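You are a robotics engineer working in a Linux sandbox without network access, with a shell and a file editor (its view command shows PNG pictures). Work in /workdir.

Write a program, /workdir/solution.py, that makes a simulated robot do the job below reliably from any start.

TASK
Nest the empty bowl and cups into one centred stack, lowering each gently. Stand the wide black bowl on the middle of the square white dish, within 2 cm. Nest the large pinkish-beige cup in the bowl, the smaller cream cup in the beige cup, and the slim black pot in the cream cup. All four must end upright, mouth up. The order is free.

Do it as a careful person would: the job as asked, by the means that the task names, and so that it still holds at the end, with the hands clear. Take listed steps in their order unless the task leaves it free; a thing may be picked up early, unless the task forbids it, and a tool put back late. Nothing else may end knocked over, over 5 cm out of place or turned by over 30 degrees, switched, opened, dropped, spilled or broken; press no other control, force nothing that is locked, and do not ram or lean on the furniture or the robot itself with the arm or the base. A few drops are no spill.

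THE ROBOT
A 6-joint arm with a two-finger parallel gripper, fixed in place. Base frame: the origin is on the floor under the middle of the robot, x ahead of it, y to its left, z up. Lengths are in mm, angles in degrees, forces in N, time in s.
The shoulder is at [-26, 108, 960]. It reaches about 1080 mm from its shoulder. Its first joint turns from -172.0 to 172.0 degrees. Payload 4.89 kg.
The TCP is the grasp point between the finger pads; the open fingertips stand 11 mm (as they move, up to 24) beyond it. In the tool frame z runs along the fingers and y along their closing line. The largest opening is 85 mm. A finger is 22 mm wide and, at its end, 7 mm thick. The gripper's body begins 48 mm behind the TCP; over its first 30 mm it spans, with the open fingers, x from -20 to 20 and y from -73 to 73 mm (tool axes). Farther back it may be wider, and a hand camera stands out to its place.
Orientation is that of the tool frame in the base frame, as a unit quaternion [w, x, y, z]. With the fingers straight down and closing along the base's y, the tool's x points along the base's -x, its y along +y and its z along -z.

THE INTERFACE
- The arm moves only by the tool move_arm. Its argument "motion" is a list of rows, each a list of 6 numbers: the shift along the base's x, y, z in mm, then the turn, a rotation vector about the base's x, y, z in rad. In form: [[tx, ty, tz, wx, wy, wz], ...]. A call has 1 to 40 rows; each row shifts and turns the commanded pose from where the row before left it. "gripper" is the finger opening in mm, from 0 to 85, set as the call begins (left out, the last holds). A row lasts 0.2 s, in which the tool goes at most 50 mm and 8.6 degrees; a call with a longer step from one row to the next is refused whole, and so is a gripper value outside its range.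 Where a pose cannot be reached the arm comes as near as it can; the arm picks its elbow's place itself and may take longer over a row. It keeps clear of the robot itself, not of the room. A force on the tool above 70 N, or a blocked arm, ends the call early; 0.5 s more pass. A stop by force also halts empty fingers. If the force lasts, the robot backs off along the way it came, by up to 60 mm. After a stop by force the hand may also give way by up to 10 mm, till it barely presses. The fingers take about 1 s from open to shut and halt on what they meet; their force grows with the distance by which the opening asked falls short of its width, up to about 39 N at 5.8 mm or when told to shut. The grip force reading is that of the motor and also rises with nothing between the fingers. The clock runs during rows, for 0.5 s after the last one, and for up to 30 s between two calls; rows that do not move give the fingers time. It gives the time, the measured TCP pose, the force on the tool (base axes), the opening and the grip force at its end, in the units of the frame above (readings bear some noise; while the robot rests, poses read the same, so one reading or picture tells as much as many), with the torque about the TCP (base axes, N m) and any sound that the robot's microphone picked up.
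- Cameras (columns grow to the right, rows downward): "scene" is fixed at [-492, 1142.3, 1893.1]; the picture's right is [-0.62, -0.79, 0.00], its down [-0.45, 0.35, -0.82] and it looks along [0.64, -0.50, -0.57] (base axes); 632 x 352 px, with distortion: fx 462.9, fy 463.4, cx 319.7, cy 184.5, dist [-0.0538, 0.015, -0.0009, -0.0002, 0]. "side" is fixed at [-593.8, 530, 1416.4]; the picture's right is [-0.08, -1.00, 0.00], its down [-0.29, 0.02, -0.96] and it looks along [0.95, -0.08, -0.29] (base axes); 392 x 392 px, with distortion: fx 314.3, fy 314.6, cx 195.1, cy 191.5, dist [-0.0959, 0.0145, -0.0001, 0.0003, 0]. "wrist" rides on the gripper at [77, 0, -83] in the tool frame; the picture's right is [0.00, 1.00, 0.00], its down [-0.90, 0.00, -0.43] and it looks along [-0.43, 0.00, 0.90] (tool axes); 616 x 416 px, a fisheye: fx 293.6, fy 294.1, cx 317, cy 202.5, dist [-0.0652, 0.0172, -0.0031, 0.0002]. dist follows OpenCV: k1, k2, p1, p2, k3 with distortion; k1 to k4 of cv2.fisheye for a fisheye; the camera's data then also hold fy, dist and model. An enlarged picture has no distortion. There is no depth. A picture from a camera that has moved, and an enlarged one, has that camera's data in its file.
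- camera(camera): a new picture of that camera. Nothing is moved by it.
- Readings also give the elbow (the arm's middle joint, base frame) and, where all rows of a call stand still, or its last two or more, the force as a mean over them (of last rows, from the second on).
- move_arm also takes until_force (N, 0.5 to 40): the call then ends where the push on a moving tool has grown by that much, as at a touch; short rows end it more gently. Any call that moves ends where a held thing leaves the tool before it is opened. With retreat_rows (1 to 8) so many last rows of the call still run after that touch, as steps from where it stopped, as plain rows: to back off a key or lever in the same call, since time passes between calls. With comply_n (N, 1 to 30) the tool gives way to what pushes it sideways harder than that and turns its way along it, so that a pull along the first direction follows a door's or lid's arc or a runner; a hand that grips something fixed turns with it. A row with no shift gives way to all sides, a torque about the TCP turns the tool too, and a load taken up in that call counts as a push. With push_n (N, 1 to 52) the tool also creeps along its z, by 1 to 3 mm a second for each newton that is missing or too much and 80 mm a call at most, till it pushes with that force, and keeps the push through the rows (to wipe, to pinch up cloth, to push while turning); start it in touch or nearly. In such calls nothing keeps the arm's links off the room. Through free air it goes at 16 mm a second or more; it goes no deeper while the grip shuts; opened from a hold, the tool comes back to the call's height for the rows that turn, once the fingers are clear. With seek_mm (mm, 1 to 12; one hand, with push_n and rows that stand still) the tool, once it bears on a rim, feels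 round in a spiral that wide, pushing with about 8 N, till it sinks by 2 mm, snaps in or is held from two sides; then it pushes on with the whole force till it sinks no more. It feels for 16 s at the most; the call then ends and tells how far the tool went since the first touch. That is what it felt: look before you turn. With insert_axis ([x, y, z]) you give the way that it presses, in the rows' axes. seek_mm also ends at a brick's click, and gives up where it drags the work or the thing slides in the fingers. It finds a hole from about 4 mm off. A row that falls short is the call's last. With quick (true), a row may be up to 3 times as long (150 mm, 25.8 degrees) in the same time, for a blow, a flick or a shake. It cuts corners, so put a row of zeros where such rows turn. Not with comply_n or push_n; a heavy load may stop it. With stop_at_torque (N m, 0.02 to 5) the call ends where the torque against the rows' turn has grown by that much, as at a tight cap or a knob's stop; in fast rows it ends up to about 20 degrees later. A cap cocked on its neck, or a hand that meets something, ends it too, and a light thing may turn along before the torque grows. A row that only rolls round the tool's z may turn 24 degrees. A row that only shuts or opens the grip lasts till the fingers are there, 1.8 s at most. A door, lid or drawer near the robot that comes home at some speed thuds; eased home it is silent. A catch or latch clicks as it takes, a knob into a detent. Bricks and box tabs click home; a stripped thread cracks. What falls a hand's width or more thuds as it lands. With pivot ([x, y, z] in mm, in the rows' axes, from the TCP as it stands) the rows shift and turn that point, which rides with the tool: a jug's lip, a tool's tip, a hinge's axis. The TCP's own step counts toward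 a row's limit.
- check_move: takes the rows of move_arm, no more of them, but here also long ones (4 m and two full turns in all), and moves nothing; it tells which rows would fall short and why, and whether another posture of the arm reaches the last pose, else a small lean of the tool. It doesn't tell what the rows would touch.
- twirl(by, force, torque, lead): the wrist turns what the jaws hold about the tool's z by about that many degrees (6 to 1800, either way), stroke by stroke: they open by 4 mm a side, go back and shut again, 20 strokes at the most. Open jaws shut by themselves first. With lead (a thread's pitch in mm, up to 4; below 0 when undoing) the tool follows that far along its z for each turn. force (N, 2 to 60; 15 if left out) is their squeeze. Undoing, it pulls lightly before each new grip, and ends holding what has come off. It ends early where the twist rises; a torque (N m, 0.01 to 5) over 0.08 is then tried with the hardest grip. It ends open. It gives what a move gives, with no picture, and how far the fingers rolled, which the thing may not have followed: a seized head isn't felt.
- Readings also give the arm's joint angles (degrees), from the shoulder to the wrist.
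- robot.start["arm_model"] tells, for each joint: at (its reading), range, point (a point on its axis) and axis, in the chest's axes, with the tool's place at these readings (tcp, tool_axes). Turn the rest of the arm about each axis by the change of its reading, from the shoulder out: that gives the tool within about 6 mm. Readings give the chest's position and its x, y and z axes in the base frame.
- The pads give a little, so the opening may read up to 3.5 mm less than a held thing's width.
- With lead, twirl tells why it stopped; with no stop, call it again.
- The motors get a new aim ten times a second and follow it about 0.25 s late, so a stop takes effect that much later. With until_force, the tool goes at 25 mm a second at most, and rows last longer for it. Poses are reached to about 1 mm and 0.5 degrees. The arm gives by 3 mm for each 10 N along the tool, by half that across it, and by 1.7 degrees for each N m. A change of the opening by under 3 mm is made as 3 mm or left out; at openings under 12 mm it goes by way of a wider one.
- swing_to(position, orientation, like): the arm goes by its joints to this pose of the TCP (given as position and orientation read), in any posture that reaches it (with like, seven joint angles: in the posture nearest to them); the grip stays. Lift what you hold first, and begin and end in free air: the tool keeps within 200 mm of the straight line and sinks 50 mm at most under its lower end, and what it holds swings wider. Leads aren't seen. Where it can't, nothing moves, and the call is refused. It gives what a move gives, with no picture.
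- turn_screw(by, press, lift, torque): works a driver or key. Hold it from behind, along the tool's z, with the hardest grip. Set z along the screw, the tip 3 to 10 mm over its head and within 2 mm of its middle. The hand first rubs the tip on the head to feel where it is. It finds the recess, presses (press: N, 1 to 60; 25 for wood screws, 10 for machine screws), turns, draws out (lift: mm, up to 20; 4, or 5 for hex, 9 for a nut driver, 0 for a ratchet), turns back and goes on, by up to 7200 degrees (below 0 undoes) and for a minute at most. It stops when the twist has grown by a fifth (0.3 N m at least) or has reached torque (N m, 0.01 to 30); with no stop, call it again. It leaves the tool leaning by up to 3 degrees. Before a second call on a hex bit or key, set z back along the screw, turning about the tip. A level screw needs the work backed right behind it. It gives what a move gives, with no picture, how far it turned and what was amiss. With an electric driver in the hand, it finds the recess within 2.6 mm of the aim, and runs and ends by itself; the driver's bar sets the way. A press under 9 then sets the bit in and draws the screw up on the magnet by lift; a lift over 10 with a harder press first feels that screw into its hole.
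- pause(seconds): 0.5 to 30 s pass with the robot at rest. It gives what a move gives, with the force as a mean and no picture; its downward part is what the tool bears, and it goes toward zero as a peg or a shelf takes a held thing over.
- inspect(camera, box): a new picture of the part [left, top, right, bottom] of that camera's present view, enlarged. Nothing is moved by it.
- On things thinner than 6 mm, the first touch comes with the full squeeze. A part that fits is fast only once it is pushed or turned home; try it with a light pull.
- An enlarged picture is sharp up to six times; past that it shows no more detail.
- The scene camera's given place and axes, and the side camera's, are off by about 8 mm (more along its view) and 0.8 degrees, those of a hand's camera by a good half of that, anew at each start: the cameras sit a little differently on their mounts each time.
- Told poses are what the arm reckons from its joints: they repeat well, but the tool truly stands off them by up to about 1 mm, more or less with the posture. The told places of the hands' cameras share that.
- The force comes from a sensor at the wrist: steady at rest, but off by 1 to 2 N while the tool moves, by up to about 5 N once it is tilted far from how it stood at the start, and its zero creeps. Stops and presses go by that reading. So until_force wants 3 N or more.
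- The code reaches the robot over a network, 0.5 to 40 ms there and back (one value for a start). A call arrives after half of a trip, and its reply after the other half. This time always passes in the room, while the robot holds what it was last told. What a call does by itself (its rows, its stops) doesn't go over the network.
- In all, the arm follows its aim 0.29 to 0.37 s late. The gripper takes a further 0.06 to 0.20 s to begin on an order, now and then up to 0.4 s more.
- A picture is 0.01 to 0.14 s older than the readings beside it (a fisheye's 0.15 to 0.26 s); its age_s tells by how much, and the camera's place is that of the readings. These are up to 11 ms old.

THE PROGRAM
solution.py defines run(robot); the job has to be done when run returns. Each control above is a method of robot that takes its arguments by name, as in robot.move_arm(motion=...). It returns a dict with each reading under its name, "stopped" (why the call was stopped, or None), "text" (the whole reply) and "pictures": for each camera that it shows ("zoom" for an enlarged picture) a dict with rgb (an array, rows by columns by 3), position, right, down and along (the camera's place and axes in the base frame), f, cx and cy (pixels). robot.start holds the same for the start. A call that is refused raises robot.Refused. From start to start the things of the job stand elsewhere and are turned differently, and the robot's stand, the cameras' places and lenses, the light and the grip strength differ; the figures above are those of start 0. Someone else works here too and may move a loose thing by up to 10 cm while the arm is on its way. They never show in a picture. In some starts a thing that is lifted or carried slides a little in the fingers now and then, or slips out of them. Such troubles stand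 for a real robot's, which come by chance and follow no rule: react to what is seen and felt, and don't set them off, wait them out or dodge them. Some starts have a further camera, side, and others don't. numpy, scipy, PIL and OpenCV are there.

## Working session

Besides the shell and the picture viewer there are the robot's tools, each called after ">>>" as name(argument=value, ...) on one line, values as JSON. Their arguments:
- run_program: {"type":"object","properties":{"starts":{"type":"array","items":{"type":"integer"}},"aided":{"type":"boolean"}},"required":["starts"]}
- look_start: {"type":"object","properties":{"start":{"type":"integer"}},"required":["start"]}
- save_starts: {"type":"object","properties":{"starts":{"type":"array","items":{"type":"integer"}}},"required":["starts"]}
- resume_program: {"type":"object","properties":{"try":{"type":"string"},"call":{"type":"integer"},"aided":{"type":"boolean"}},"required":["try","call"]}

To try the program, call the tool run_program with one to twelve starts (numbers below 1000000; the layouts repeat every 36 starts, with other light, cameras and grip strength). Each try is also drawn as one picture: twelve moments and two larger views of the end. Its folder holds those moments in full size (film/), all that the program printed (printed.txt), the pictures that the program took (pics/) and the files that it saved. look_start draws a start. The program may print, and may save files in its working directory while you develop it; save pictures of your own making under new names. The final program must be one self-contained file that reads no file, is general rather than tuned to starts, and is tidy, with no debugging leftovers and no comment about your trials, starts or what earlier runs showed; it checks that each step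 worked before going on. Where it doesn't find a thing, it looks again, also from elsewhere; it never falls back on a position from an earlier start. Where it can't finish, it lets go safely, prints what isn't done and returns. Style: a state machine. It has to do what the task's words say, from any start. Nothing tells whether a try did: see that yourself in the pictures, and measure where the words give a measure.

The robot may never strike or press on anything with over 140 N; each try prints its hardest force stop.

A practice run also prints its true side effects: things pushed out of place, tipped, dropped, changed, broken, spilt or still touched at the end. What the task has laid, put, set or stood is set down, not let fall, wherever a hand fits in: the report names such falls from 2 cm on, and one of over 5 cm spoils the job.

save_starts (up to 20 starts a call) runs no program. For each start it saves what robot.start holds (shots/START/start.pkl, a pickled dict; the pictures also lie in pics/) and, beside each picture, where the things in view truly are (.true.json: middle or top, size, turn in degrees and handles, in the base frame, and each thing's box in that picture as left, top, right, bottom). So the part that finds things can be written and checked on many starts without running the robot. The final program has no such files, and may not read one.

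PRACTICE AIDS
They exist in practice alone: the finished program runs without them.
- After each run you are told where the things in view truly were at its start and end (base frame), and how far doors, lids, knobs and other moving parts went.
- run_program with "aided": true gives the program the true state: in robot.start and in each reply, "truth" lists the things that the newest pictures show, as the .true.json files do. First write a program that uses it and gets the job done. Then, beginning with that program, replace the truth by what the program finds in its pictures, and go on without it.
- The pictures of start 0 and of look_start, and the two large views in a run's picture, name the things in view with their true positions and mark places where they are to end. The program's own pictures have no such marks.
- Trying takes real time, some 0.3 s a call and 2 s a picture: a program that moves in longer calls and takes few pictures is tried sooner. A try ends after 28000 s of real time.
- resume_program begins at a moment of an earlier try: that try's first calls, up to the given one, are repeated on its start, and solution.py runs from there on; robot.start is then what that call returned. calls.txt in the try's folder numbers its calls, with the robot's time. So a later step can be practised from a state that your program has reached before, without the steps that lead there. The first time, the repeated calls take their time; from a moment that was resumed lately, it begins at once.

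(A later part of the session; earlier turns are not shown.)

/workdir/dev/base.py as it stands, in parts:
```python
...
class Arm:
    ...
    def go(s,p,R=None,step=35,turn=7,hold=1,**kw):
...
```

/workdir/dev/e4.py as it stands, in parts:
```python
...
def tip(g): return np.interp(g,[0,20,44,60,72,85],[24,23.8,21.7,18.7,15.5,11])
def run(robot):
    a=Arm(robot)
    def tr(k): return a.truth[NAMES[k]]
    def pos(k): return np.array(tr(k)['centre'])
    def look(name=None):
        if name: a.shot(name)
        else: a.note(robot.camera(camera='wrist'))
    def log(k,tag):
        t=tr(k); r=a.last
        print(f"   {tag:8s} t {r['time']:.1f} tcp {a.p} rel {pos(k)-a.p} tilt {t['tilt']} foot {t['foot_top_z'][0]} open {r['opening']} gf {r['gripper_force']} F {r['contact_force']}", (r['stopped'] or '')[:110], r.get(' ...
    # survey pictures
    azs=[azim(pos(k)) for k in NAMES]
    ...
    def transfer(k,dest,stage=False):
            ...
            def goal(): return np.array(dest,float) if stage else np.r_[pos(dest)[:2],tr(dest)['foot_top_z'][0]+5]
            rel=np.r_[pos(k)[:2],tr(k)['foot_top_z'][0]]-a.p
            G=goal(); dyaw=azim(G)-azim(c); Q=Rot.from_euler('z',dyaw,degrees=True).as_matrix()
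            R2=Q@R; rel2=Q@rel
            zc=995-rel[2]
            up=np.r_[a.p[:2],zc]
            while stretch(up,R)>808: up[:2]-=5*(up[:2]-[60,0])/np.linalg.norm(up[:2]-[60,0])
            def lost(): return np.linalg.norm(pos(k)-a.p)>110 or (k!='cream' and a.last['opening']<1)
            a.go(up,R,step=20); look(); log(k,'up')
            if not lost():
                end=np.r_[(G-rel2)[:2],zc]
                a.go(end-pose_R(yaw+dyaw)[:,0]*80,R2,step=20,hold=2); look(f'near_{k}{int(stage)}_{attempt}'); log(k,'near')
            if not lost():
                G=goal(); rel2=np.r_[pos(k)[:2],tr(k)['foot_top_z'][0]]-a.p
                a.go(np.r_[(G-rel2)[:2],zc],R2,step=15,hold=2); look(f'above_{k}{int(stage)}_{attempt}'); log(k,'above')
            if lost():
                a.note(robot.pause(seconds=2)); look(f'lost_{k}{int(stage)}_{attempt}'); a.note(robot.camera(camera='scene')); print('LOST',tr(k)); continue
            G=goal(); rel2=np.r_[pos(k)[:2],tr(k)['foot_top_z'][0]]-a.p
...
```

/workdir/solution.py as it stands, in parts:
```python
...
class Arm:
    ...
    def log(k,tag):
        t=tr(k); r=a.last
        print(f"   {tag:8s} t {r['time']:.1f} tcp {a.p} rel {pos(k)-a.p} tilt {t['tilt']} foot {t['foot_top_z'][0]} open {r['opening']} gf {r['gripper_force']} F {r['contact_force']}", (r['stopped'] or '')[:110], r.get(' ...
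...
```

>>> run_program(starts=[0,1,2,3,4,5], aided=true)

```text
start 0: the program ran to its end; ended at 191 s after 123 calls; force stops 0; side effects: none; picture: runs/006_start0/film.png
truly, at the start (base frame, mm): tint bowl middle [549.0, 799.0, 910.0], turned 42.0 degrees; pill dish middle [522.0, 438.0, 887.0], turned 49.0 degrees; brush cup middle [497.0, 244.0, 928.0], turned 72.0 degrees; tint bowl top [549.0, 799.0, 885.0], turned 42.0 degrees; dosing cup middle [429.0, -43.0, 918.0], turned 147.0 degrees; brush cup top [497.0, 244.0, 885.0], turned 72.0 degrees; brush pot middle [494.0, 958.0, 930.0], turned -54.0 degrees; dosing cup top [429.0, -43.0, 885.0], turned 147.0 degrees
truly, at the end (base frame, mm): tint bowl middle [522.0, 438.0, 914.0], turned 29.0 degrees; pill dish middle [522.0, 438.0, 887.0], turned 49.0 degrees; brush cup middle [522.0, 438.0, 937.0], turned 85.0 degrees; tint bowl top [522.0, 438.0, 889.0], turned 29.0 degrees; dosing cup middle [522.0, 438.0, 932.0], turned -163.0 degrees; brush cup top [522.0, 438.0, 894.0], turned 85.0 degrees; brush pot middle [522.0, 438.0, 949.0], turned -75.0 degrees; dosing cup top [522.0, 438.0, 899.0], turned -163.0 degrees; press-on nail holder middle [678.0, 530.0, 894.0], turned -90.0 degrees; felt bit middle [698.0, 412.0, 893.0], turned to -0.0 degrees (shut 0.0, open 360.0); nail lamp start button middle [693.0, 665.0, 968.0], slid to -0.0 (shut 0.0, open 3.0); press-on nail holder middle [733.0, 530.0, 894.0], turned -90.0 degrees; nail buffer middle [698.0, 323.0, 893.0], turned -90.0 degrees; nail buffer switch middle [698.0, 294.0, 911.0], slid to 0.0 (shut 0.0, open 13.0); nail lamp middle [723.0, 710.0, 922.0], turned -90.0 degrees; powder compact lid middle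 [803.0, 280.0, 895.0], turned to -0.0 degrees (shut 0.0, open 125.0)
truly, parts that move: heated hair brush switch slides from 0 (shut) to 13 (open) mm: -0 at the start, -0 to -0 on the way, -0 at the end; brush washer start button slides from 0 (shut) to 3 (open) mm: -0 at the start, -0 to -0 on the way, -0 at the end; nail buffer switch slides from 0 (shut) to 13 (open) mm: 0 at the start, 0 to 0 on the way, 0 at the end; felt bit turns from 0 (shut) to 360 (open) degrees: -0 at the start, -0 to -0 on the way, -0 at the end; powder compact lid turns from 0 (shut) to 125 (open) degrees: -0 at the start, -0 to -0 on the way, -0 at the end; nail lamp start button slides from 0 (shut) to 3 (open) mm: -0 at the start, -0 to -0 on the way, -0 at the end; make-up mirror head turns from 0 (shut) to 30 (open) degrees: 0 at the start, 0 to 0 on the way, 0 at the end; hair clip jaw turns from 0 (shut) to 20 (open) degrees: -0 at the start, -0 to -0 on the way, -0 at the end
ilt 0 foot 994.0 open 25.5 gf 0.1 F [-0.3, -0.6, 0.2]  
   above    t 149.3 tcp [ 523.1  439.1 1079.5] rel [ -0.1  -0.1 -46.5] tilt 0 foot 995.0 open 25.5 gf 0.1 F [0.0, 0.3, -0.4]  
   low      t 154.0 tcp [521.5 437.4 987.1] rel [  0.5  -0.4 -46.1] tilt 1 foot 902.0 open 25.5 gf 0.0 F [0.2, -0.3, 0.3]  
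   down     t 156.4 tcp [521.8 438.1 977.7] rel [  0.2  -0.1 -45.7] tilt 0 foot 894.0 open 25.5 gf 0.0 F [-0.3, -0.4, 0.1] stopped in row 9: the force on the tool changed by as much as was asked; the commanded pose now lies on the ro 
   open     t 158.2 tcp [521.8 438.1 977.7] rel [  0.2  -0.1 -45.7] tilt 0 foot 894.0 open 10.5 gf 0.2 F [-0.6, -0.2, 0.4]  
   done {'name': 'dosing cup', 'centre': [522.0, 438.0, 932.0], 'size': [56.0, 53.0, 75.0], 'yaw': -163.0, 'tilt': 0, 'foot_top_z': [894.0, 969.0]} off [0. 0.]
== pot -> cream 0 {'name': 'brush pot', 'centre': [521.0, 628.0, 930.0], 'size': [44.0, 42.0, 100.0], 'yaw': -65.0, 'tilt': 0, 'foot_top_z': [880.0, 980.0]}
   grasp [521.   628.   988.88] 53.71848505426072 0 0 [43.8, 40.3, 0.0, 51.9, 92.3, 90.0, -9.8]
   at       t 168.4 tcp [521.  627.8 988.7] rel [  0.    0.2 -58.7] tilt 0 foot 880.0 open 66.0 gf 0.0 F [0.0, -0.5, 0.4]  
   shut     t 170.2 tcp [520.6 628.4 988.2] rel [  0.4   0.6 -58.2] tilt 0 foot 880.0 open 43.2 gf 38.0 F [0.3, -0.8, -0.1]  
   lift     t 172.3 tcp [ 521.   627.7 1008.9] rel [  1.    1.3 -57.9] tilt 0 foot 901.0 open 43.2 gf 37.8 F [0.0, -0.5, -1.7]  
   up       t 174.2 tcp [ 521.1  628.1 1102.9] rel [  0.9   0.9 -57.9] tilt 0 foot 995.0 open 43.2 gf 37.4 F [-0.2, -0.1, -1.2]  
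   near     t 176.9 tcp [ 578.9  492.2 1103.3] rel [  0.1   0.8 -58.3] tilt 0 foot 995.0 open 43.2 gf 38.3 F [-0.2, 0.3, -1.0]  
   above    t 179.1 tcp [ 521.7  437.1 1101.9] rel [  0.3   0.9 -57.9] tilt 0 foot 994.0 open 43.2 gf 37.8 F [0.0, 0.1, -0.8]  
   low      t 183.6 tcp [ 521.8  436.9 1016.3] rel [  0.2   1.1 -58.3] tilt 0 foot 908.0 open 43.2 gf 37.5 F [0.2, -0.3, -0.8]  
   down     t 186.0 tcp [ 521.7  437.1 1007.1] rel [  0.3   0.9 -58.1] tilt 0 foot 899.0 open 43.2 gf 37.1 F [-0.1, 0.2, 1.0] stopped in row 9: the force on the tool changed by as much as was asked; the commanded pose now lies on the ro 
   open     t 187.7 tcp [ 521.7  437.1 1007.1] rel [  0.3   0.9 -58.1] tilt 0 foot 899.0 open 60.5 gf 0.1 F [-0.2, -0.2, 0.5]  
   done {'name': 'brush pot', 'centre': [522.0, 438.0, 949.0], 'size': [44.0, 42.0, 100.0], 'yaw': -75.0, 'tilt': 0, 'foot_top_z': [899.0, 999.0]} off [0. 0.]

start 1: the program ran to its end; ended at 216 s after 154 calls; force stops 0; side effects: none; picture: runs/006_start1/film.png
truly, at the start (base frame, mm): tint bowl middle [427.0, 646.0, 910.0], turned -93.0 degrees; pill dish middle [581.0, 425.0, 887.0], turned 93.0 degrees; brush cup middle [433.0, 163.0, 928.0], turned -126.0 degrees; tint bowl top [427.0, 646.0, 885.0], turned -93.0 degrees; dosing cup middle [413.0, 258.0, 918.0], turned 81.0 degrees; brush cup top [433.0, 163.0, 885.0], turned -126.0 degrees; brush pot middle [619.0, 750.0, 930.0], turned 2.0 degrees; dosing cup top [413.0, 258.0, 885.0], turned 81.0 degrees
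truly, at the end (base frame, mm): tint bowl middle [581.0, 425.0, 914.0], turned -118.0 degrees; pill dish middle [581.0, 425.0, 887.0], turned 93.0 degrees; brush cup middle [582.0, 425.0, 937.0], turned -109.0 degrees; tint bowl top [581.0, 425.0, 889.0], turned -118.0 degrees; dosing cup middle [582.0, 426.0, 932.0], turned 83.0 degrees; brush cup top [582.0, 425.0, 894.0], turned -109.0 degrees; brush pot middle [581.0, 427.0, 949.0], turned -8.0 degrees; dosing cup top [582.0, 426.0, 899.0], turned 83.0 degrees; press-on nail holder middle [678.0, 480.0, 894.0], turned -90.0 degrees; nail lamp start button middle [693.0, 615.0, 968.0], slid to -0.0 (shut 0.0, open 3.0); press-on nail holder middle [733.0, 480.0, 894.0], turned -90.0 degrees; felt bit middle [698.0, 362.0, 893.0], turned to -0.0 degrees (shut 0.0, open 360.0); nail lamp middle [723.0, 660.0, 922.0], turned -90.0 degrees; nail buffer middle [698.0, 273.0, 893.0], turned -90.0 degrees; nail buffer switch middle [698.0, 244.0, 911.0], slid to 0.0 (shut 0.0, open 13.0); make-up mirror head middle [928.0, 380.0, 1090.0], turned to 0.0 degrees (shut 0.0, open 30.0)
truly, parts that move: nail buffer switch slides from 0 (shut) to 13 (open) mm: 0 at the start, 0 to 0 on the way, 0 at the end; felt bit turns from 0 (shut) to 360 (open) degrees: -0 at the start, -0 to -0 on the way, -0 at the end; powder compact lid turns from 0 (shut) to 125 (open) degrees: -0 at the start, -0 to -0 on the way, -0 at the end; nail lamp start button slides from 0 (shut) to 3 (open) mm: -0 at the start, -0 to -0 on the way, -0 at the end; make-up mirror head turns from 0 (shut) to 30 (open) degrees: 0 at the start, 0 to 0 on the way, 0 at the end; make-up mirror switch slides from 0 (shut) to 13 (open) mm: 0 at the start, 0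 to 0 on the way, 0 at the end; wax warmer dial turns from 0 (shut) to 240 (open) degrees: 0 at the start, 0 to 0 on the way, 0 at the end; brush washer start button slides from 0 (shut) to 3 (open) mm: -0 at the start, -0 to -0 on the way, -0 at the end
2] tilt 0 foot 996.0 open 26.5 gf 0.1 F [-0.7, -0.2, -0.3]  
   above    t 173.9 tcp [ 581.3  426.  1080.2] rel [  0.7   0.  -47.2] tilt 1 foot 995.0 open 26.5 gf 0.0 F [0.2, 0.6, -0.6]  
   low      t 178.6 tcp [581.3 424.1 987.3] rel [  0.7  -0.1 -46.3] tilt 1 foot 903.0 open 26.5 gf 0.1 F [-0.4, -0.1, 0.1]  
   down     t 180.9 tcp [582.  424.9 978.3] rel [  0.    0.1 -46.3] tilt 0 foot 894.0 open 26.5 gf 0.0 F [-0.1, -0.1, 0.4] stopped in row 9: the force on the tool changed by as much as was asked; the commanded pose now lies on the ro 
   open     t 182.6 tcp [581.8 424.9 978.3] rel [  0.2   0.1 -46.3] tilt 0 foot 894.0 open 9.5 gf 0.1 F [-0.6, -0.3, 0.1]  
   done {'name': 'dosing cup', 'centre': [582.0, 425.0, 932.0], 'size': [56.0, 53.0, 75.0], 'yaw': 83.0, 'tilt': 0, 'foot_top_z': [894.0, 969.0]} off [0. 0.]
== pot -> cream 0 {'name': 'brush pot', 'centre': [581.0, 594.0, 930.0], 'size': [44.0, 42.0, 100.0], 'yaw': 1.0, 'tilt': 0, 'foot_top_z': [880.0, 980.0]}
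   grasp [581.   594.   988.88] 48.745857484082606 0 0 [38.9, 42.6, 0.0, 47.9, 90.2, 89.9, -9.9]
   at       t 192.9 tcp [580.9 593.9 989.2] rel [  0.1   0.1 -59.2] tilt 0 foot 880.0 open 66.0 gf 0.0 F [-0.5, 0.2, 0.4]  
   shut     t 194.8 tcp [580.9 593.9 989.4] rel [  0.1   0.1 -59.4] tilt 1 foot 880.0 open 43.5 gf 20.7 F [-0.3, 0.2, 0.7]  
   lift     t 196.7 tcp [ 581.1  594.  1008.7] rel [ -0.1   0.  -58.7] tilt 1 foot 899.0 open 43.5 gf 20.6 F [-0.5, 0.0, -1.2]  
   up       t 198.6 tcp [ 581.1  594.  1104.6] rel [ -0.1   0.  -58.6] tilt 1 foot 995.0 open 43.5 gf 20.4 F [-0.3, 0.2, -1.5]  
   near     t 201.1 tcp [ 644.   475.4 1104.8] rel [  0.    0.6 -58.8] tilt 1 foot 995.0 open 43.5 gf 20.9 F [-0.6, 0.6, -0.5]  
   above    t 203.4 tcp [ 582.4  424.2 1104.8] rel [ -0.4  -0.2 -58.8] tilt 1 foot 995.0 open 43.2 gf 20.4 F [0.0, 0.5, -0.6]  
   low      t 207.9 tcp [ 582.2  425.7 1016.7] rel [ -0.2   0.3 -58.7] tilt 1 foot 907.0 open 43.2 gf 20.3 F [-0.6, 0.4, -1.0]  
   down     t 210.1 tcp [ 581.9  425.8 1008.3] rel [  0.1   0.2 -59.3] tilt 1 foot 899.0 open 43.2 gf 20.5 F [-0.3, 0.1, 0.7] stopped in row 9: the force on the tool changed by as much as was asked; the commanded pose now lies on the ro 
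   open     t 211.8 tcp [ 581.9  425.8 1008.3] rel [ -0.9   1.2 -59.3] tilt 0 foot 899.0 open 60.8 gf 0.1 F [-0.3, 0.1, 0.3]  
   done {'name': 'brush pot', 'centre': [581.0, 427.0, 949.0], 'size': [44.0, 42.0, 100.0], 'yaw': -8.0, 'tilt': 0, 'foot_top_z': [899.0, 999.0]} off [-1.  1.]

start 2: the program ran to its end; ended at 194 s after 128 calls; force stops 0; side effects: none; picture: runs/006_start2/film.png
truly, at the start (base frame, mm): tint bowl middle [553.0, 567.0, 910.0], turned 40.0 degrees; pill dish middle [503.0, 346.0, 887.0], turned 172.0 degrees; brush cup middle [506.0, 5.0, 928.0], turned 145.0 degrees; tint bowl top [553.0, 567.0, 885.0], turned 40.0 degrees; dosing cup middle [466.0, 177.0, 918.0], turned 86.0 degrees; brush cup top [506.0, 5.0, 885.0], turned 145.0 degrees; brush pot middle [563.0, 780.0, 930.0], turned 130.0 degrees; dosing cup top [466.0, 177.0, 885.0], turned 86.0 degrees
truly, at the end (base frame, mm): tint bowl middle [504.0, 346.0, 914.0], turned 33.0 degrees; pill dish middle [503.0, 346.0, 887.0], turned 172.0 degrees; brush cup middle [504.0, 346.0, 937.0], turned -178.0 degrees; tint bowl top [504.0, 346.0, 889.0], turned 33.0 degrees; dosing cup middle [503.0, 347.0, 932.0], turned 110.0 degrees; brush cup top [504.0, 346.0, 894.0], turned -178.0 degrees; brush pot middle [503.0, 346.0, 949.0], turned 111.0 degrees; dosing cup top [503.0, 347.0, 899.0], turned 110.0 degrees; press-on nail holder middle [728.0, 430.0, 894.0], turned -90.0 degrees; felt bit middle [748.0, 312.0, 893.0], turned to -0.0 degrees (shut 0.0, open 360.0); nail lamp start button middle [743.0, 565.0, 968.0], slid to -0.0 (shut 0.0, open 3.0); press-on nail holder middle [783.0, 430.0, 894.0], turned -90.0 degrees; nail buffer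 middle [748.0, 223.0, 893.0], turned -90.0 degrees; nail buffer switch middle [748.0, 194.0, 911.0], slid to 0.0 (shut 0.0, open 13.0); nail lamp middle [773.0, 610.0, 922.0], turned -90.0 degrees; powder compact lid middle [853.0, 180.0, 895.0], turned to -0.0 degrees (shut 0.0, open 125.0)
truly, parts that move: heated hair brush switch slides from 0 (shut) to 13 (open) mm: -0 at the start, -0 to -0 on the way, -0 at the end; nail buffer switch slides from 0 (shut) to 13 (open) mm: 0 at the start, 0 to 0 on the way, 0 at the end; powder compact lid turns from 0 (shut) to 125 (open) degrees: -0 at the start, -0 to -0 on the way, -0 at the end; felt bit turns from 0 (shut) to 360 (open) degrees: -0 at the start, -0 to -0 on the way, -0 at the end; nail lamp start button slides from 0 (shut) to 3 (open) mm: -0 at the start, -0 to -0 on the way, -0 at the end
 tilt 0 foot 995.0 open 26.0 gf 0.0 F [-0.4, 0.5, -0.3]  
   above    t 150.6 tcp [ 504.4  345.1 1078.5] rel [  0.6  -0.1 -46.5] tilt 0 foot 995.0 open 26.0 gf 0.1 F [-0.2, 0.4, -0.2]  
   low      t 155.3 tcp [503.  347.1 985.7] rel [  1.   -0.1 -45.7] tilt 0 foot 902.0 open 26.0 gf 0.0 F [-0.4, 0.1, -0.2]  
   down     t 157.5 tcp [503.  346.9 977.5] rel [  0.    0.1 -45.5] tilt 0 foot 894.0 open 26.0 gf 0.2 F [-0.5, 0.3, 0.6] stopped in row 8: the force on the tool changed by as much as was asked; the commanded pose now lies on the ro 
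   open     t 159.3 tcp [502.9 346.9 977.5] rel [  0.1   0.1 -45.5] tilt 0 foot 894.0 open 9.9 gf 0.1 F [-0.5, 0.5, 0.0]  
   done {'name': 'dosing cup', 'centre': [503.0, 347.0, 932.0], 'size': [56.0, 53.0, 75.0], 'yaw': 110.0, 'tilt': 0, 'foot_top_z': [894.0, 969.0]} off [-1.  1.]
== pot -> cream 0 {'name': 'brush pot', 'centre': [503.0, 536.0, 930.0], 'size': [44.0, 42.0, 100.0], 'yaw': 123.0, 'tilt': 0, 'foot_top_z': [880.0, 980.0]}
   grasp [503.   536.   988.88] 50.42652249174216 0 0 [39.4, 27.6, 0.0, 72.3, 99.8, 90.1, -11.0]
   at       t 169.8 tcp [502.5 536.1 988.1] rel [  0.5  -0.1 -58.1] tilt 0 foot 880.0 open 66.4 gf 0.1 F [0.0, 0.1, 0.0]  
   shut     t 171.7 tcp [502.5 536.1 988.3] rel [  0.5  -0.1 -58.3] tilt 0 foot 880.0 open 41.6 gf 22.6 F [0.0, 0.0, 0.3]  
   lift     t 173.9 tcp [ 503.8  536.2 1009. ] rel [  0.2  -0.2 -58. ] tilt 1 foot 901.0 open 41.6 gf 23.0 F [-0.5, 0.5, -1.5]  
   up       t 175.8 tcp [ 503.7  536.1 1102.9] rel [  0.3  -0.1 -57.9] tilt 1 foot 994.0 open 41.6 gf 22.2 F [-0.4, 0.1, -1.4]  
   near     t 178.6 tcp [ 565.6  396.6 1102.8] rel [  1.4  -0.6 -57.8] tilt 1 foot 994.0 open 41.6 gf 22.7 F [-0.3, 0.3, -0.9]  
   above    t 180.9 tcp [ 501.9  348.1 1102.9] rel [  0.1  -0.1 -57.9] tilt 0 foot 994.0 open 41.6 gf 23.1 F [0.1, 0.2, -0.9]  
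   low      t 185.5 tcp [ 503.5  346.3 1016.7] rel [  0.5  -0.3 -58.7] tilt 0 foot 908.0 open 41.6 gf 22.7 F [-0.4, 0.3, -0.8]  
   down     t 188.0 tcp [ 502.7  346.8 1007.4] rel [  0.3   0.2 -58.4] tilt 0 foot 899.0 open 41.6 gf 22.5 F [-0.1, 0.2, 0.7] stopped in row 10: the force on the tool changed by as much as was asked; the commanded pose now lies on the r 
   open     t 189.7 tcp [ 502.6  346.8 1007.4] rel [  0.4  -0.8 -58.4] tilt 0 foot 899.0 open 60.1 gf 0.0 F [-0.2, 0.2, 0.2]  
   done {'name': 'brush pot', 'centre': [503.0, 346.0, 949.0], 'size': [44.0, 42.0, 100.0], 'yaw': 111.0, 'tilt': 0, 'foot_top_z': [899.0, 999.0]} off [ 0. -1.]

start 3: the program ran to its end; ended at 188 s after 123 calls; force stops 0; side effects: none; picture: runs/006_start3/film.png
truly, at the start (base frame, mm): tint bowl middle [531.0, 600.0, 910.0], turned 80.0 degrees; pill dish middle [571.0, 280.0, 887.0], turned 36.0 degrees; brush cup middle [518.0, -38.0, 928.0], turned -91.0 degrees; dosing cup middle [457.0, 144.0, 918.0], turned 1.0 degrees; brush cup top [518.0, -38.0, 885.0], turned -91.0 degrees; brush pot middle [621.0, 876.0, 930.0], turned -118.0 degrees; dosing cup top [457.0, 144.0, 885.0], turned 1.0 degrees
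truly, at the end (base frame, mm): tint bowl middle [571.0, 280.0, 914.0], turned 64.0 degrees; pill dish middle [572.0, 280.0, 887.0], turned 36.0 degrees; brush cup middle [572.0, 280.0, 937.0], turned -56.0 degrees; tint bowl top [571.0, 280.0, 889.0], turned 64.0 degrees; dosing cup middle [572.0, 280.0, 932.0], turned 11.0 degrees; brush cup top [572.0, 280.0, 894.0], turned -56.0 degrees; brush pot middle [572.0, 279.0, 949.0], turned -147.0 degrees; dosing cup top [572.0, 280.0, 899.0], turned 11.0 degrees; nail buffer switch middle [698.0, 244.0, 911.0], slid to 0.0 (shut 0.0, open 13.0); nail buffer middle [698.0, 273.0, 893.0], turned -90.0 degrees; felt bit middle [698.0, 362.0, 893.0], turned to -0.0 degrees (shut 0.0, open 360.0); press-on nail holder middle [678.0, 480.0, 894.0], turned -90.0 degrees; powder compact lid middle [803.0, 230.0, 895.0], turned to -0.0 degrees (shut 0.0, open 125.0); powder compact middle [803.0, 230.0, 885.0], turned -82.0 degrees; press-on nail holder middle [733.0, 480.0, 894.0], turned -90.0 degrees; make-up mirror head middle [928.0, 380.0, 1090.0], turned to 0.0 degrees (shut 0.0, open 30.0)
truly, parts that move: nail buffer switch slides from 0 (shut) to 13 (open) mm: 0 at the start, 0 to 0 on the way, 0 at the end; brush washer start button slides from 0 (shut) to 3 (open) mm: -0 at the start, -0 to -0 on the way, -0 at the end; scrub disc turns from 0 (shut) to 360 (open) degrees: -0 at the start, -0 to -0 on the way, -0 at the end; heated hair brush switch slides from 0 (shut) to 13 (open) mm: -0 at the start, -0 to -0 on the way, -0 at the end; powder compact lid turns from 0 (shut) to 125 (open) degrees: -0 at the start, -0 to -0 on the way, -0 at the end; felt bit turns from 0 (shut) to 360 (open) degrees: -0 at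 the start, -0 to -0 on the way, -0 at the end; nail lamp start button slides from 0 (shut) to 3 (open) mm: -0 at the start, -0 to -0 on the way, -0 at the end; make-up mirror head turns from 0 (shut) to 30 (open) degrees: 0 at the start, 0 to 0 on the way, 0 at the end
] tilt 1 foot 996.0 open 26.4 gf 0.1 F [-0.1, 0.4, -0.8]  
   above    t 146.0 tcp [ 572.   280.2 1079.7] rel [  0.   -0.2 -46.7] tilt 0 foot 995.0 open 26.4 gf 0.0 F [-0.1, 0.2, -0.6]  
   low      t 150.7 tcp [572.9 280.5 986.4] rel [  0.1  -0.5 -46.4] tilt 0 foot 902.0 open 26.4 gf 0.1 F [-0.2, 0.1, -0.4]  
   down     t 153.0 tcp [572.  280.5 977.9] rel [  0.   -0.5 -45.9] tilt 0 foot 894.0 open 26.4 gf 0.0 F [0.2, 0.2, 0.5] stopped in row 9: the force on the tool changed by as much as was asked; the commanded pose now lies on the ro 
   open     t 154.9 tcp [571.7 280.4 977.9] rel [  0.3  -0.4 -45.9] tilt 0 foot 894.0 open 10.4 gf 0.1 F [-0.1, -0.2, 0.0]  
   done {'name': 'dosing cup', 'centre': [572.0, 280.0, 932.0], 'size': [56.0, 53.0, 75.0], 'yaw': 11.0, 'tilt': 0, 'foot_top_z': [894.0, 969.0]} off [0. 0.]
== pot -> cream 0 {'name': 'brush pot', 'centre': [572.0, 469.0, 930.0], 'size': [44.0, 42.0, 100.0], 'yaw': -133.0, 'tilt': 0, 'foot_top_z': [880.0, 980.0]}
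   grasp [572.   469.   988.88] 42.49017077007508 0 0 [31.3, 27.4, 0.0, 72.6, 99.9, 90.0, -11.2]
   at       t 164.9 tcp [571.3 468.6 988.9] rel [  0.7   0.4 -58.9] tilt 0 foot 880.0 open 66.0 gf 0.1 F [-0.2, -0.2, 0.2]  
   shut     t 166.7 tcp [571.3 468.6 989.1] rel [  0.7   0.4 -59.1] tilt 0 foot 880.0 open 42.4 gf 28.7 F [-0.4, 0.0, 2.8]  
   lift     t 168.6 tcp [ 572.6  469.2 1008.2] rel [  0.4   0.8 -59.2] tilt 0 foot 899.0 open 42.4 gf 28.7 F [0.0, 0.4, -1.0]  
   up       t 170.4 tcp [ 572.6  469.2 1104. ] rel [  0.4   0.8 -59. ] tilt 0 foot 995.0 open 42.4 gf 28.5 F [-0.2, 0.1, -1.0]  
   near     t 173.3 tcp [ 641.6  317.9 1104.1] rel [  1.4   1.1 -59.1] tilt 0 foot 995.0 open 42.4 gf 28.6 F [0.0, 0.1, -1.0]  
   above    t 175.6 tcp [ 571.2  279.3 1104.2] rel [  0.8   0.7 -59.2] tilt 0 foot 995.0 open 42.4 gf 28.6 F [0.4, 0.3, -1.2]  
   low      t 180.0 tcp [ 571.4  279.2 1015.7] rel [  0.6   0.8 -58.7] tilt 0 foot 907.0 open 42.4 gf 28.7 F [-0.1, 0.5, -1.0]  
   down     t 182.2 tcp [ 571.1  278.7 1007.9] rel [  0.9   0.3 -58.9] tilt 0 foot 899.0 open 42.4 gf 28.3 F [0.5, 0.7, 0.5] stopped in row 8: the force on the tool changed by as much as was asked; the commanded pose now lies on the ro 
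   open     t 183.8 tcp [ 571.1  278.7 1007.9] rel [  0.9   0.3 -58.9] tilt 0 foot 899.0 open 60.8 gf 0.0 F [0.2, 0.4, 0.0]  
   done {'name': 'brush pot', 'centre': [572.0, 279.0, 949.0], 'size': [44.0, 42.0, 100.0], 'yaw': -147.0, 'tilt': 0, 'foot_top_z': [899.0, 999.0]} off [ 0. -1.]

start 4: the program ran to its end; ended at 143 s after 102 calls; force stops 0; side effects: none; picture: runs/006_start4/film.png
truly, at the start (base frame, mm): tint bowl middle [558.0, 499.0, 910.0], turned -2.0 degrees; pill dish middle [450.0, 357.0, 887.0], turned 94.0 degrees; brush cup middle [613.0, 304.0, 928.0], turned 150.0 degrees; tint bowl top [558.0, 499.0, 885.0], turned -2.0 degrees; dosing cup middle [422.0, 214.0, 918.0], turned 62.0 degrees; brush cup top [613.0, 304.0, 885.0], turned 150.0 degrees; brush pot middle [422.0, 768.0, 930.0], turned 82.0 degrees; dosing cup top [422.0, 214.0, 885.0], turned 62.0 degrees
truly, at the end (base frame, mm): tint bowl middle [450.0, 357.0, 914.0], turned -3.0 degrees; pill dish middle [450.0, 357.0, 887.0], turned 94.0 degrees; brush cup middle [450.0, 356.0, 937.0], turned 164.0 degrees; tint bowl top [450.0, 357.0, 889.0], turned -3.0 degrees; dosing cup middle [450.0, 357.0, 932.0], turned 74.0 degrees; brush cup top [450.0, 356.0, 894.0], turned 164.0 degrees; brush pot middle [449.0, 357.0, 949.0], turned 61.0 degrees; dosing cup top [450.0, 357.0, 899.0], turned 74.0 degrees; felt bit middle [698.0, 412.0, 893.0], turned to -0.0 degrees (shut 0.0, open 360.0); nail buffer switch middle [698.0, 294.0, 911.0], slid to 0.0 (shut 0.0, open 13.0); nail buffer middle [698.0, 323.0, 893.0], turned -90.0 degrees; press-on nail holder middle [678.0, 530.0, 894.0], turned -90.0 degrees; press-on nail holder middle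 [733.0, 530.0, 894.0], turned -90.0 degrees; nail lamp start button middle [693.0, 665.0, 968.0], slid to -0.0 (shut 0.0, open 3.0); powder compact lid middle [803.0, 280.0, 895.0], turned to -0.0 degrees (shut 0.0, open 125.0); powder compact middle [803.0, 280.0, 885.0], turned -82.0 degrees
truly, parts that move: nail buffer switch slides from 0 (shut) to 13 (open) mm: 0 at the start, 0 to 0 on the way, 0 at the end; felt bit turns from 0 (shut) to 360 (open) degrees: -0 at the start, -0 to -0 on the way, -0 at the end; powder compact lid turns from 0 (shut) to 125 (open) degrees: -0 at the start, -0 to -0 on the way, -0 at the end; nail lamp start button slides from 0 (shut) to 3 (open) mm: -0 at the start, -0 to -0 on the way, -0 at the end; make-up mirror switch slides from 0 (shut) to 13 (open) mm: 0 at the start, 0 to 0 on the way, 0 at the end; heated hair brush switch slides from 0 (shut) to 13 (open) mm: -0 at the start, -0 to -0 on the way, -0 at the end
ilt 0 foot 994.0 open 26.4 gf 0.1 F [-0.3, -0.4, -0.3]  
   above    t 98.4 tcp [ 451.4  354.8 1078.6] rel [ -0.4   0.2 -46.6] tilt 0 foot 994.0 open 26.4 gf 0.1 F [0.2, 0.2, -0.7]  
   low      t 103.0 tcp [449.5 357.1 987.6] rel [ -0.5   0.9 -46.6] tilt 0 foot 903.0 open 26.4 gf 0.0 F [-0.1, -0.5, 0.0]  
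   down     t 105.5 tcp [450.3 356.7 978.1] rel [ -0.3   0.3 -46.1] tilt 0 foot 894.0 open 26.4 gf 0.0 F [-0.1, -0.1, 0.3] stopped in row 10: the force on the tool changed by as much as was asked; the commanded pose now lies on the r 
   open     t 107.1 tcp [450.3 356.7 978.1] rel [ -0.3   0.3 -46.1] tilt 0 foot 894.0 open 10.3 gf 0.0 F [0.1, -0.2, 0.5]  
   done {'name': 'dosing cup', 'centre': [450.0, 357.0, 932.0], 'size': [56.0, 53.0, 75.0], 'yaw': 74.0, 'tilt': 0, 'foot_top_z': [894.0, 969.0]} off [0. 1.]
== pot -> cream 0 {'name': 'brush pot', 'centre': [422.0, 768.0, 930.0], 'size': [44.0, 42.0, 100.0], 'yaw': 82.0, 'tilt': 0, 'foot_top_z': [880.0, 980.0]}
   grasp [422.   768.   988.88] 64.76295874418909 0 0 [55.6, 56.1, 0.0, 23.4, 79.5, 89.8, -8.7]
   at       t 118.5 tcp [422.1 767.8 988.8] rel [ -0.1   0.2 -58.8] tilt 0 foot 880.0 open 66.0 gf 0.0 F [0.0, -0.1, 0.3]  
   shut     t 120.3 tcp [422.1 767.9 989.1] rel [ -0.1   0.1 -59.1] tilt 0 foot 880.0 open 43.6 gf 32.1 F [-0.4, -0.1, 0.2]  
   lift     t 122.1 tcp [ 422.2  768.1 1008.4] rel [ -0.2  -0.1 -59.4] tilt 0 foot 899.0 open 43.6 gf 32.4 F [-0.1, -0.4, -1.6]  
   up       t 124.2 tcp [ 409.9  741.  1105. ] rel [ -0.9   1.  -59. ] tilt 1 foot 996.0 open 43.6 gf 32.5 F [-0.2, -0.2, -1.5]  
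   near     t 128.9 tcp [ 508.7  411.4 1104.5] rel [  0.3   0.6 -59.5] tilt 0 foot 995.0 open 43.6 gf 31.9 F [-0.3, 0.1, -1.1]  
   above    t 131.1 tcp [ 449.5  356.5 1104.2] rel [  0.5   0.5 -59.2] tilt 0 foot 995.0 open 43.6 gf 32.0 F [-0.1, 0.1, -0.9]  
   low      t 135.6 tcp [ 449.8  356.3 1016.3] rel [  0.2   0.7 -58.3] tilt 0 foot 907.0 open 43.6 gf 32.4 F [-0.1, -0.3, -0.8]  
   down     t 137.8 tcp [ 449.6  356.5 1008. ] rel [  0.4   0.5 -59. ] tilt 0 foot 899.0 open 43.6 gf 32.3 F [0.0, 0.0, 0.5] stopped in row 8: the force on the tool changed by as much as was asked; the commanded pose now lies on the ro 
   open     t 139.5 tcp [ 449.7  356.4 1008. ] rel [ -0.7   0.6 -59. ] tilt 0 foot 899.0 open 60.8 gf 0.2 F [-0.2, -0.2, 0.1]  
   done {'name': 'brush pot', 'centre': [449.0, 357.0, 949.0], 'size': [44.0, 42.0, 100.0], 'yaw': 61.0, 'tilt': 0, 'foot_top_z': [899.0, 999.0]} off [-1.  0.]

start 5: the program ran to its end; ended at 196 s after 136 calls; force stops 0; side effects: none; picture: runs/006_start5/film.png
truly, at the start (base frame, mm): tint bowl middle [503.0, 516.0, 910.0], turned 165.0 degrees; pill dish middle [619.0, 306.0, 887.0], turned -108.0 degrees; brush cup middle [483.0, -33.0, 928.0], turned -144.0 degrees; tint bowl top [503.0, 516.0, 885.0], turned 165.0 degrees; dosing cup middle [465.0, 165.0, 918.0], turned 106.0 degrees; brush cup top [483.0, -33.0, 885.0], turned -144.0 degrees; brush pot middle [642.0, 771.0, 930.0], turned -131.0 degrees; dosing cup top [465.0, 165.0, 885.0], turned 106.0 degrees
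truly, at the end (base frame, mm): tint bowl middle [619.0, 305.0, 914.0], turned 142.0 degrees; pill dish middle [619.0, 306.0, 887.0], turned -108.0 degrees; brush cup middle [619.0, 306.0, 937.0], turned -114.0 degrees; tint bowl top [619.0, 305.0, 889.0], turned 142.0 degrees; dosing cup middle [619.0, 305.0, 932.0], turned 112.0 degrees; brush cup top [619.0, 306.0, 894.0], turned -114.0 degrees; brush pot middle [619.0, 306.0, 949.0], turned -151.0 degrees; dosing cup top [619.0, 305.0, 899.0], turned 112.0 degrees; felt bit middle [748.0, 362.0, 893.0], turned to -0.0 degrees (shut 0.0, open 360.0); nail buffer switch middle [748.0, 244.0, 911.0], slid to 0.0 (shut 0.0, open 13.0); nail buffer middle [748.0, 273.0, 893.0], turned -90.0 degrees; press-on nail holder middle [728.0, 480.0, 894.0], turned -90.0 degrees; press-on nail holder middle [783.0, 480.0, 894.0], turned -90.0 degrees; powder compact lid middle [853.0, 230.0, 895.0], turned to -0.0 degrees (shut 0.0, open 125.0); powder compact middle [853.0, 230.0, 885.0], turned -82.0 degrees; nail lamp start button middle [743.0, 615.0, 968.0], slid to -0.0 (shut 0.0, open 3.0)
truly, parts that move: nail buffer switch slides from 0 (shut) to 13 (open) mm: 0 at the start, 0 to 0 on the way, 0 at the end; brush washer start button slides from 0 (shut) to 3 (open) mm: -0 at the start, -0 to -0 on the way, -0 at the end; heated hair brush switch slides from 0 (shut) to 13 (open) mm: -0 at the start, -0 to -0 on the way, -0 at the end; powder compact lid turns from 0 (shut) to 125 (open) degrees: -0 at the start, -0 to -0 on the way, -0 at the end; felt bit turns from 0 (shut) to 360 (open) degrees: -0 at the start, -0 to -0 on the way, -0 at the end; nail lamp start button slides from 0 (shut) to 3 (open) mm: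 -0 at the start, -0 to -0 on the way, -0 at the end; make-up mirror head turns from 0 (shut) to 30 (open) degrees: 0 at the start, 0 to 0 on the way, 0 at the end; wax warmer dial turns from 0 (shut) to 240 (open) degrees: 0 at the start, 0 to 0 on the way, 0 at the end
[620.   496.   988.88] 41.53177074108285 0 0 [31.2, 35.3, 0.0, 60.2, 95.6, 89.9, -10.4]
   at       t 159.9 tcp [620.2 496.1 989.2] rel [ -0.2  -0.1 -59.2] tilt 0 foot 880.0 open 66.3 gf 0.0 F [0.0, 0.4, 0.7]  
   shut     t 161.9 tcp [620.2 496.1 989.3] rel [ -0.2  -0.1 -59.3] tilt 0 foot 880.0 open 41.6 gf 40.9 F [-0.1, 0.6, 0.7]  
   lift     t 163.3 tcp [ 619.3  495.5 1009.5] rel [ -0.3   0.5 -79.5] tilt 0 foot 880.0 open 23.8 gf 1.4 F [-0.2, 0.6, 0.3] stopped in row 5: the held thing left the tool; the commanded pose is now the measured one 
   up       t 165.3 tcp [ 619.   495.5 1124.9] rel [   0.     0.5 -194.9] tilt 0 foot 880.0 open 0.0 gf 33.8 F [-0.3, 0.3, 0.2]  
LOST {'name': 'brush pot', 'centre': [619.0, 496.0, 930.0], 'size': [44.0, 42.0, 100.0], 'yaw': -139.0, 'tilt': 0, 'foot_top_z': [880.0, 980.0]}
== pot -> cream 1 {'name': 'brush pot', 'centre': [619.0, 496.0, 930.0], 'size': [44.0, 42.0, 100.0], 'yaw': -139.0, 'tilt': 0, 'foot_top_z': [880.0, 980.0]}
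   grasp [619.   496.   988.88] 41.58260410872756 0 0 [31.4, 35.3, 0.0, 60.2, 95.4, 90.4, -10.2]
   at       t 173.4 tcp [618.8 496.3 989. ] rel [  0.2  -0.3 -59. ] tilt 0 foot 880.0 open 65.7 gf 0.1 F [-0.1, 0.6, 0.3]  
   shut     t 175.2 tcp [618.8 496.2 989.2] rel [  0.2  -0.2 -59.2] tilt 0 foot 880.0 open 41.6 gf 40.3 F [0.2, 0.5, 0.6]  
   lift     t 176.9 tcp [ 618.9  496.4 1008.8] rel [  0.1  -0.4 -58.8] tilt 1 foot 900.0 open 41.6 gf 41.6 F [-0.1, 0.1, -0.8]  
   up       t 178.8 tcp [ 618.9  496.3 1103. ] rel [  0.1  -0.3 -59. ] tilt 0 foot 994.0 open 41.6 gf 41.0 F [-0.1, 0.4, -0.9]  
   near     t 181.6 tcp [ 689.4  342.9 1104.3] rel [ -0.4   0.1 -59.3] tilt 1 foot 995.0 open 41.6 gf 41.1 F [-0.5, 0.9, -0.5]  
   above    t 183.8 tcp [ 619.   305.2 1103.5] rel [  0.   -0.2 -54.5] tilt 0 foot 999.0 open 41.2 gf 40.3 F [-0.2, 0.4, -0.7]  
   low      t 188.5 tcp [ 619.2  305.6 1012.9] rel [ -0.2  -0.6 -53.9] tilt 0 foot 909.0 open 41.2 gf 40.2 F [-0.1, 0.4, -0.7]  
   down     t 190.9 tcp [ 619.3  305.6 1003. ] rel [ -0.3  -0.6 -54. ] tilt 0 foot 899.0 open 41.2 gf 40.4 F [-0.5, 0.0, 0.9] stopped in row 10: the force on the tool changed by as much as was asked; the commanded pose now lies on the r 
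   open     t 192.6 tcp [ 619.3  305.6 1003.1] rel [ -0.3   0.4 -54.1] tilt 0 foot 899.0 open 60.4 gf 0.1 F [0.3, 0.3, 0.6]  
   done {'name': 'brush pot', 'centre': [619.0, 306.0, 949.0], 'size': [44.0, 42.0, 100.0], 'yaw': -151.0, 'tilt': 0, 'foot_top_z': [899.0, 999.0]} off [0. 1.]
```

```bash
cd /workdir; cat > dev/slips.py <<'E'
import re,sys,glob,numpy as np
for d in sys.argv[1:]:
    f=d+'/printed.txt'
    import os
    if os.path.exists(d+'/log.txt'): f=d+'/log.txt'
    L=open(f).read().splitlines(); print('#',d); prev=None; cur=''
    for l in L:
        if l.startswith('=='): cur=l[:28]; prev=None
        if l.startswith(('moved','LOST','LYING')): print('  ',cur,l[:170])
        m=re.search(r'^\s+(\w+)\s+t ([\d.]+) .*rel \[(.*?)\] tilt (\d+) foot ([\d.]+) open ([\d.]+)',l)
        if m:
            rel=np.array(m[3].split(),float); s=np.array([np.hypot(*rel[:2]),rel[2],int(m[4])])
            if prev is not None and m[1] not in('shut','open') and (np.abs(s-prev).max()>2.5 or 'left the tool' in l): print('  ',cur,m[1],'t',m[2],prev.round(1),'->',s.round(1),'foot',m[5],'open',m[6],'LEFT' if 'left the tool' in l else '')
            prev=s
E
python3 dev/slips.py runs/006_start*; sed -n 1,24p runs/006_start0/printed.txt | cut -c1-150; ls -l --time-style=full-iso runs/006_start*/printed.txt runs/006_start*/solution.py | awk '{print $7,$9}'
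```

```text
# runs/006_start0
# runs/006_start1
   == bowl -> dish 0 {'name': ' moved [427. 646. 910.] [457. 553. 910.] 27.8
   == bowl -> dish 0 {'name': ' up t 41.0 [ 47.4 -31.3   1. ] -> [   8.5 -146.9    0. ] foot 880.0 open 0.0 LEFT
   == bowl -> dish 0 {'name': ' LOST {'name': 'tint bowl', 'centre': [422.0, 576.0, 910.0], 'size': [104.0, 99.0, 60.0], 'yaw': -101.0, 'tilt': 0, 'foot_top_z': [880.0, 940.0]}
   == pot -> [np.float64(581.0) lift t 86.5 [  3.  -30.1   0. ] -> [  2.6 -45.2   1. ] foot 884.0 open 43.2 
   == beige -> bowl 0 {'name':  up t 119.8 [  0.2 -35.7   1. ] -> [   3.1 -134.8    0. ] foot 880.0 open 35.2 LEFT
   == beige -> bowl 0 {'name':  LOST {'name': 'brush cup', 'centre': [435.0, 166.0, 928.0], 'size': [72.0, 68.0, 95.0], 'yaw': -124.0, 'tilt': 0, 'foot_top_z': [880.0, 975.0]}
# runs/006_start2
   == cream -> beige 0 {'name': moved [466. 177. 918.] [497. 118. 918.] 130.6
# runs/006_start3
# runs/006_start4
# runs/006_start5
   == pot -> [np.float64(619.0) lift t 67.7 [  4.  -28.7   0. ] -> [  0.6 -42.7   0. ] foot 886.0 open 41.2 
   == pot -> [np.float64(619.0) above t 75.3 [  0.7 -43.4   0. ] -> [  0.2 -40.8   1. ] foot 995.0 open 41.2 
   == pot -> cream 0 {'name': ' lift t 163.3 [  0.2 -59.3   0. ] -> [  0.6 -79.5   0. ] foot 880.0 open 23.8 LEFT
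   == pot -> cream 0 {'name': ' up t 165.3 [  0.6 -79.5   0. ] -> [   0.5 -194.9    0. ] foot 880.0 open 0.0 
   == pot -> cream 0 {'name': ' LOST {'name': 'brush pot', 'centre': [619.0, 496.0, 930.0], 'size': [44.0, 42.0, 100.0], 'yaw': -139.0, 'tilt': 0, 'foot_top_z': [880.0, 980.0]}
   == pot -> cream 1 {'name': ' above t 183.8 [  0.4 -59.3   1. ] -> [  0.2 -54.5   0. ] foot 999.0 open 41.2 
== bowl -> dish 0 {'name': 'tint bowl', 'centre': [549.0, 799.0, 910.0], 'size': [104.0, 99.0, 60.0], 'yaw': 42.0, 'tilt': 0, 'foot_top_z': [880.0, 94
   grasp [498.67 798.28 940.74] 88.53274170633864 5 1 [53.6, 61.4, 0.0, 22.7, 92.6, 92.7, -35.2]
   at       t 33.5 tcp [498.6 798.  939.8] rel [ 50.4   1.  -29.8] tilt 0 foot 880.0 open 29.9 gf 0.1 F [-0.1, 0.0, 0.7]  
   shut     t 35.3 tcp [498.4 798.2 939.9] rel [ 48.6   1.8 -29.9] tilt 0 foot 880.0 open 5.4 gf 37.0 F [-0.1, 0.0, 0.6]  
   lift     t 37.3 tcp [499.8 798.1 960.9] rel [ 48.2   1.9 -29.9] tilt 0 foot 901.0 open 5.4 gf 37.7 F [-0.2, -0.1, -1.1]  
   up       t 39.2 tcp [ 485.2  771.8 1054.8] rel [ 48.8   2.2 -29.8] tilt 0 foot 995.0 open 5.4 gf 37.5 F [0.1, 0.0, -1.1]  
   near     t 42.9 tcp [ 498.2  524.6 1054.9] rel [ 46.8 -10.6 -29.9] tilt 1 foot 994.0 open 5.4 gf 37.4 F [0.0, 0.4, -0.7]  
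   above    t 45.2 tcp [ 475.4  448.3 1055.3] rel [ 47.6 -10.3 -29.3] tilt 0 foot 995.0 open 5.4 gf 37.5 F [0.0, 0.6, -1.2]  
   low      t 50.3 tcp [475.1 447.9 952. ] rel [ 46.9  -9.9 -30. ] tilt 1 foot 891.0 open 5.4 gf 37.2 F [-0.1, 0.3, -0.8]  
   down     t 52.5 tcp [475.  448.7 944. ] rel [ 47.  -10.7 -30. ] tilt 0 foot 884.0 open 5.4 gf 37.3 F [0.1, 0.1, 0.4] stopped in row 8: the force on
   open     t 54.2 tcp [475.  448.7 944. ] rel [ 47.  -10.7 -30. ] tilt 0 foot 884.0 open 24.8 gf 0.1 F [0.2, -0.1, 0.6]  
   done {'name': 'tint bowl', 'centre': [522.0, 438.0, 914.0], 'size': [104.0, 99.0, 60.0], 'yaw': 29.0, 'tilt': 0, 'foot_top_z': [884.0, 944.0]} off 
== pot -> [np.float64(522.0), np.float64(628.0), 880] 0 {'name': 'brush pot', 'centre': [494.0, 958.0, 930.0], 'size': [44.0, 42.0, 100.0], 'yaw': -54
   grasp [491.67 952.85 957.66] 65.62818339929755 45 0 [56.3, 58.6, 0.0, 42.7, 145.9, 83.2, -6.4]
   at       t 67.5 tcp [492.2 952.4 956.7] rel [  1.8   5.6 -26.7] tilt 0 foot 880.0 open 66.3 gf 0.1 F [-1.0, -0.6, 0.7]  
   shut     t 69.3 tcp [492.2 952.4 956.9] rel [  1.8   5.6 -26.9] tilt 1 foot 880.0 open 42.2 gf 38.3 F [-1.0, -1.1, 0.8]  
   lift     t 71.4 tcp [491.8 953.5 978. ] rel [  2.2   5.5 -27. ] tilt 1 foot 901.0 open 42.2 gf 38.2 F [-1.1, -0.3, -0.8]  
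   up       t 73.3 tcp [ 485.9  939.7 1071.5] rel [  2.1   5.3 -26.5] tilt 1 foot 994.0 open 42.2 gf 38.6 F [-1.1, -0.5, -1.3]  
   near     t 77.1 tcp [ 565.5  687.4 1071.8] rel [  3.5   4.6 -26.8] tilt 1 foot 994.0 open 42.2 gf 38.1 F [-0.7, 0.2, -0.6]  
   above    t 79.4 tcp [ 519.2  623.5 1071.8] rel [  2.8   4.5 -26.8] tilt 1 foot 995.0 open 42.2 gf 38.4 F [-0.8, 0.2, -0.1]  
   low      t 84.7 tcp [519.2 623.7 963.4] rel [  2.8   5.3 -26.4] tilt 1 foot 886.0 open 42.2 gf 37.9 F [-0.8, -0.3, 0.1]  
   down     t 86.8 tcp [519.  623.1 957.2] rel [  3.    4.9 -27.2] tilt 1 foot 880.0 open 42.2 gf 38.2 F [-0.7, -0.3, 1.1] stopped in row 8: the force
   open     t 88.4 tcp [519.  623.2 957.2] rel [  2.    4.8 -27.2] tilt 0 foot 880.0 open 59.8 gf 0.1 F [-0.8, -0.5, 0.7]  
   done {'name': 'brush pot', 'centre': [521.0, 628.0, 930.0], 'size': [44.0, 42.0, 100.0], 'yaw': -65.0, 'tilt': 0, 'foot_top_z': [880.0, 980.0]} off
21:02:21.388027021 runs/006_start0/printed.txt
20:57:14.854039898 runs/006_start0/solution.py
21:03:14.156028950 runs/006_start1/printed.txt
20:57:13.411465364 runs/006_start1/solution.py
21:02:38.564027649 runs/006_start2/printed.txt
20:57:15.037027727 runs/006_start2/solution.py
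21:02:25.808027182 runs/006_start3/printed.txt
20:57:15.082891634 runs/006_start3/solution.py
21:01:12.132024490 runs/006_start4/printed.txt
20:57:37.513145097 runs/006_start4/solution.py
21:03:02.924028539 runs/006_start5/printed.txt
20:57:36.857639906 runs/006_start5/solution.py
```

```bash
cd /workdir; python3 - <<'E'
s=open('dev/e4.py').read()
s=s.replace("def run(robot):\n    a=Arm(robot)\n","def run(robot):\n    import sys; sys.stdout=open('log.txt','w',buffering=1)\n    a=Arm(robot)\n")
s=s.replace("            a.go(up,R,step=20); look(); log(k,'up')\n","""            p0=a.p
            for fr in (.2,.4,.6,.8,1):
                if not lost(): a.go(p0+fr*(up-p0),R,step=7,hold=0); log(k,'up')
            look()
""")
s=s.replace("or (k!='cream' and a.last['opening']<1)","or (k!='cream' and a.last['opening']<1) or 'left the tool' in (a.last['stopped'] or '')")
open('dev/e4.py','w').write(s)
E
cat dev/base.py dev/e4.py > solution.py
```

```text
(no output)
```

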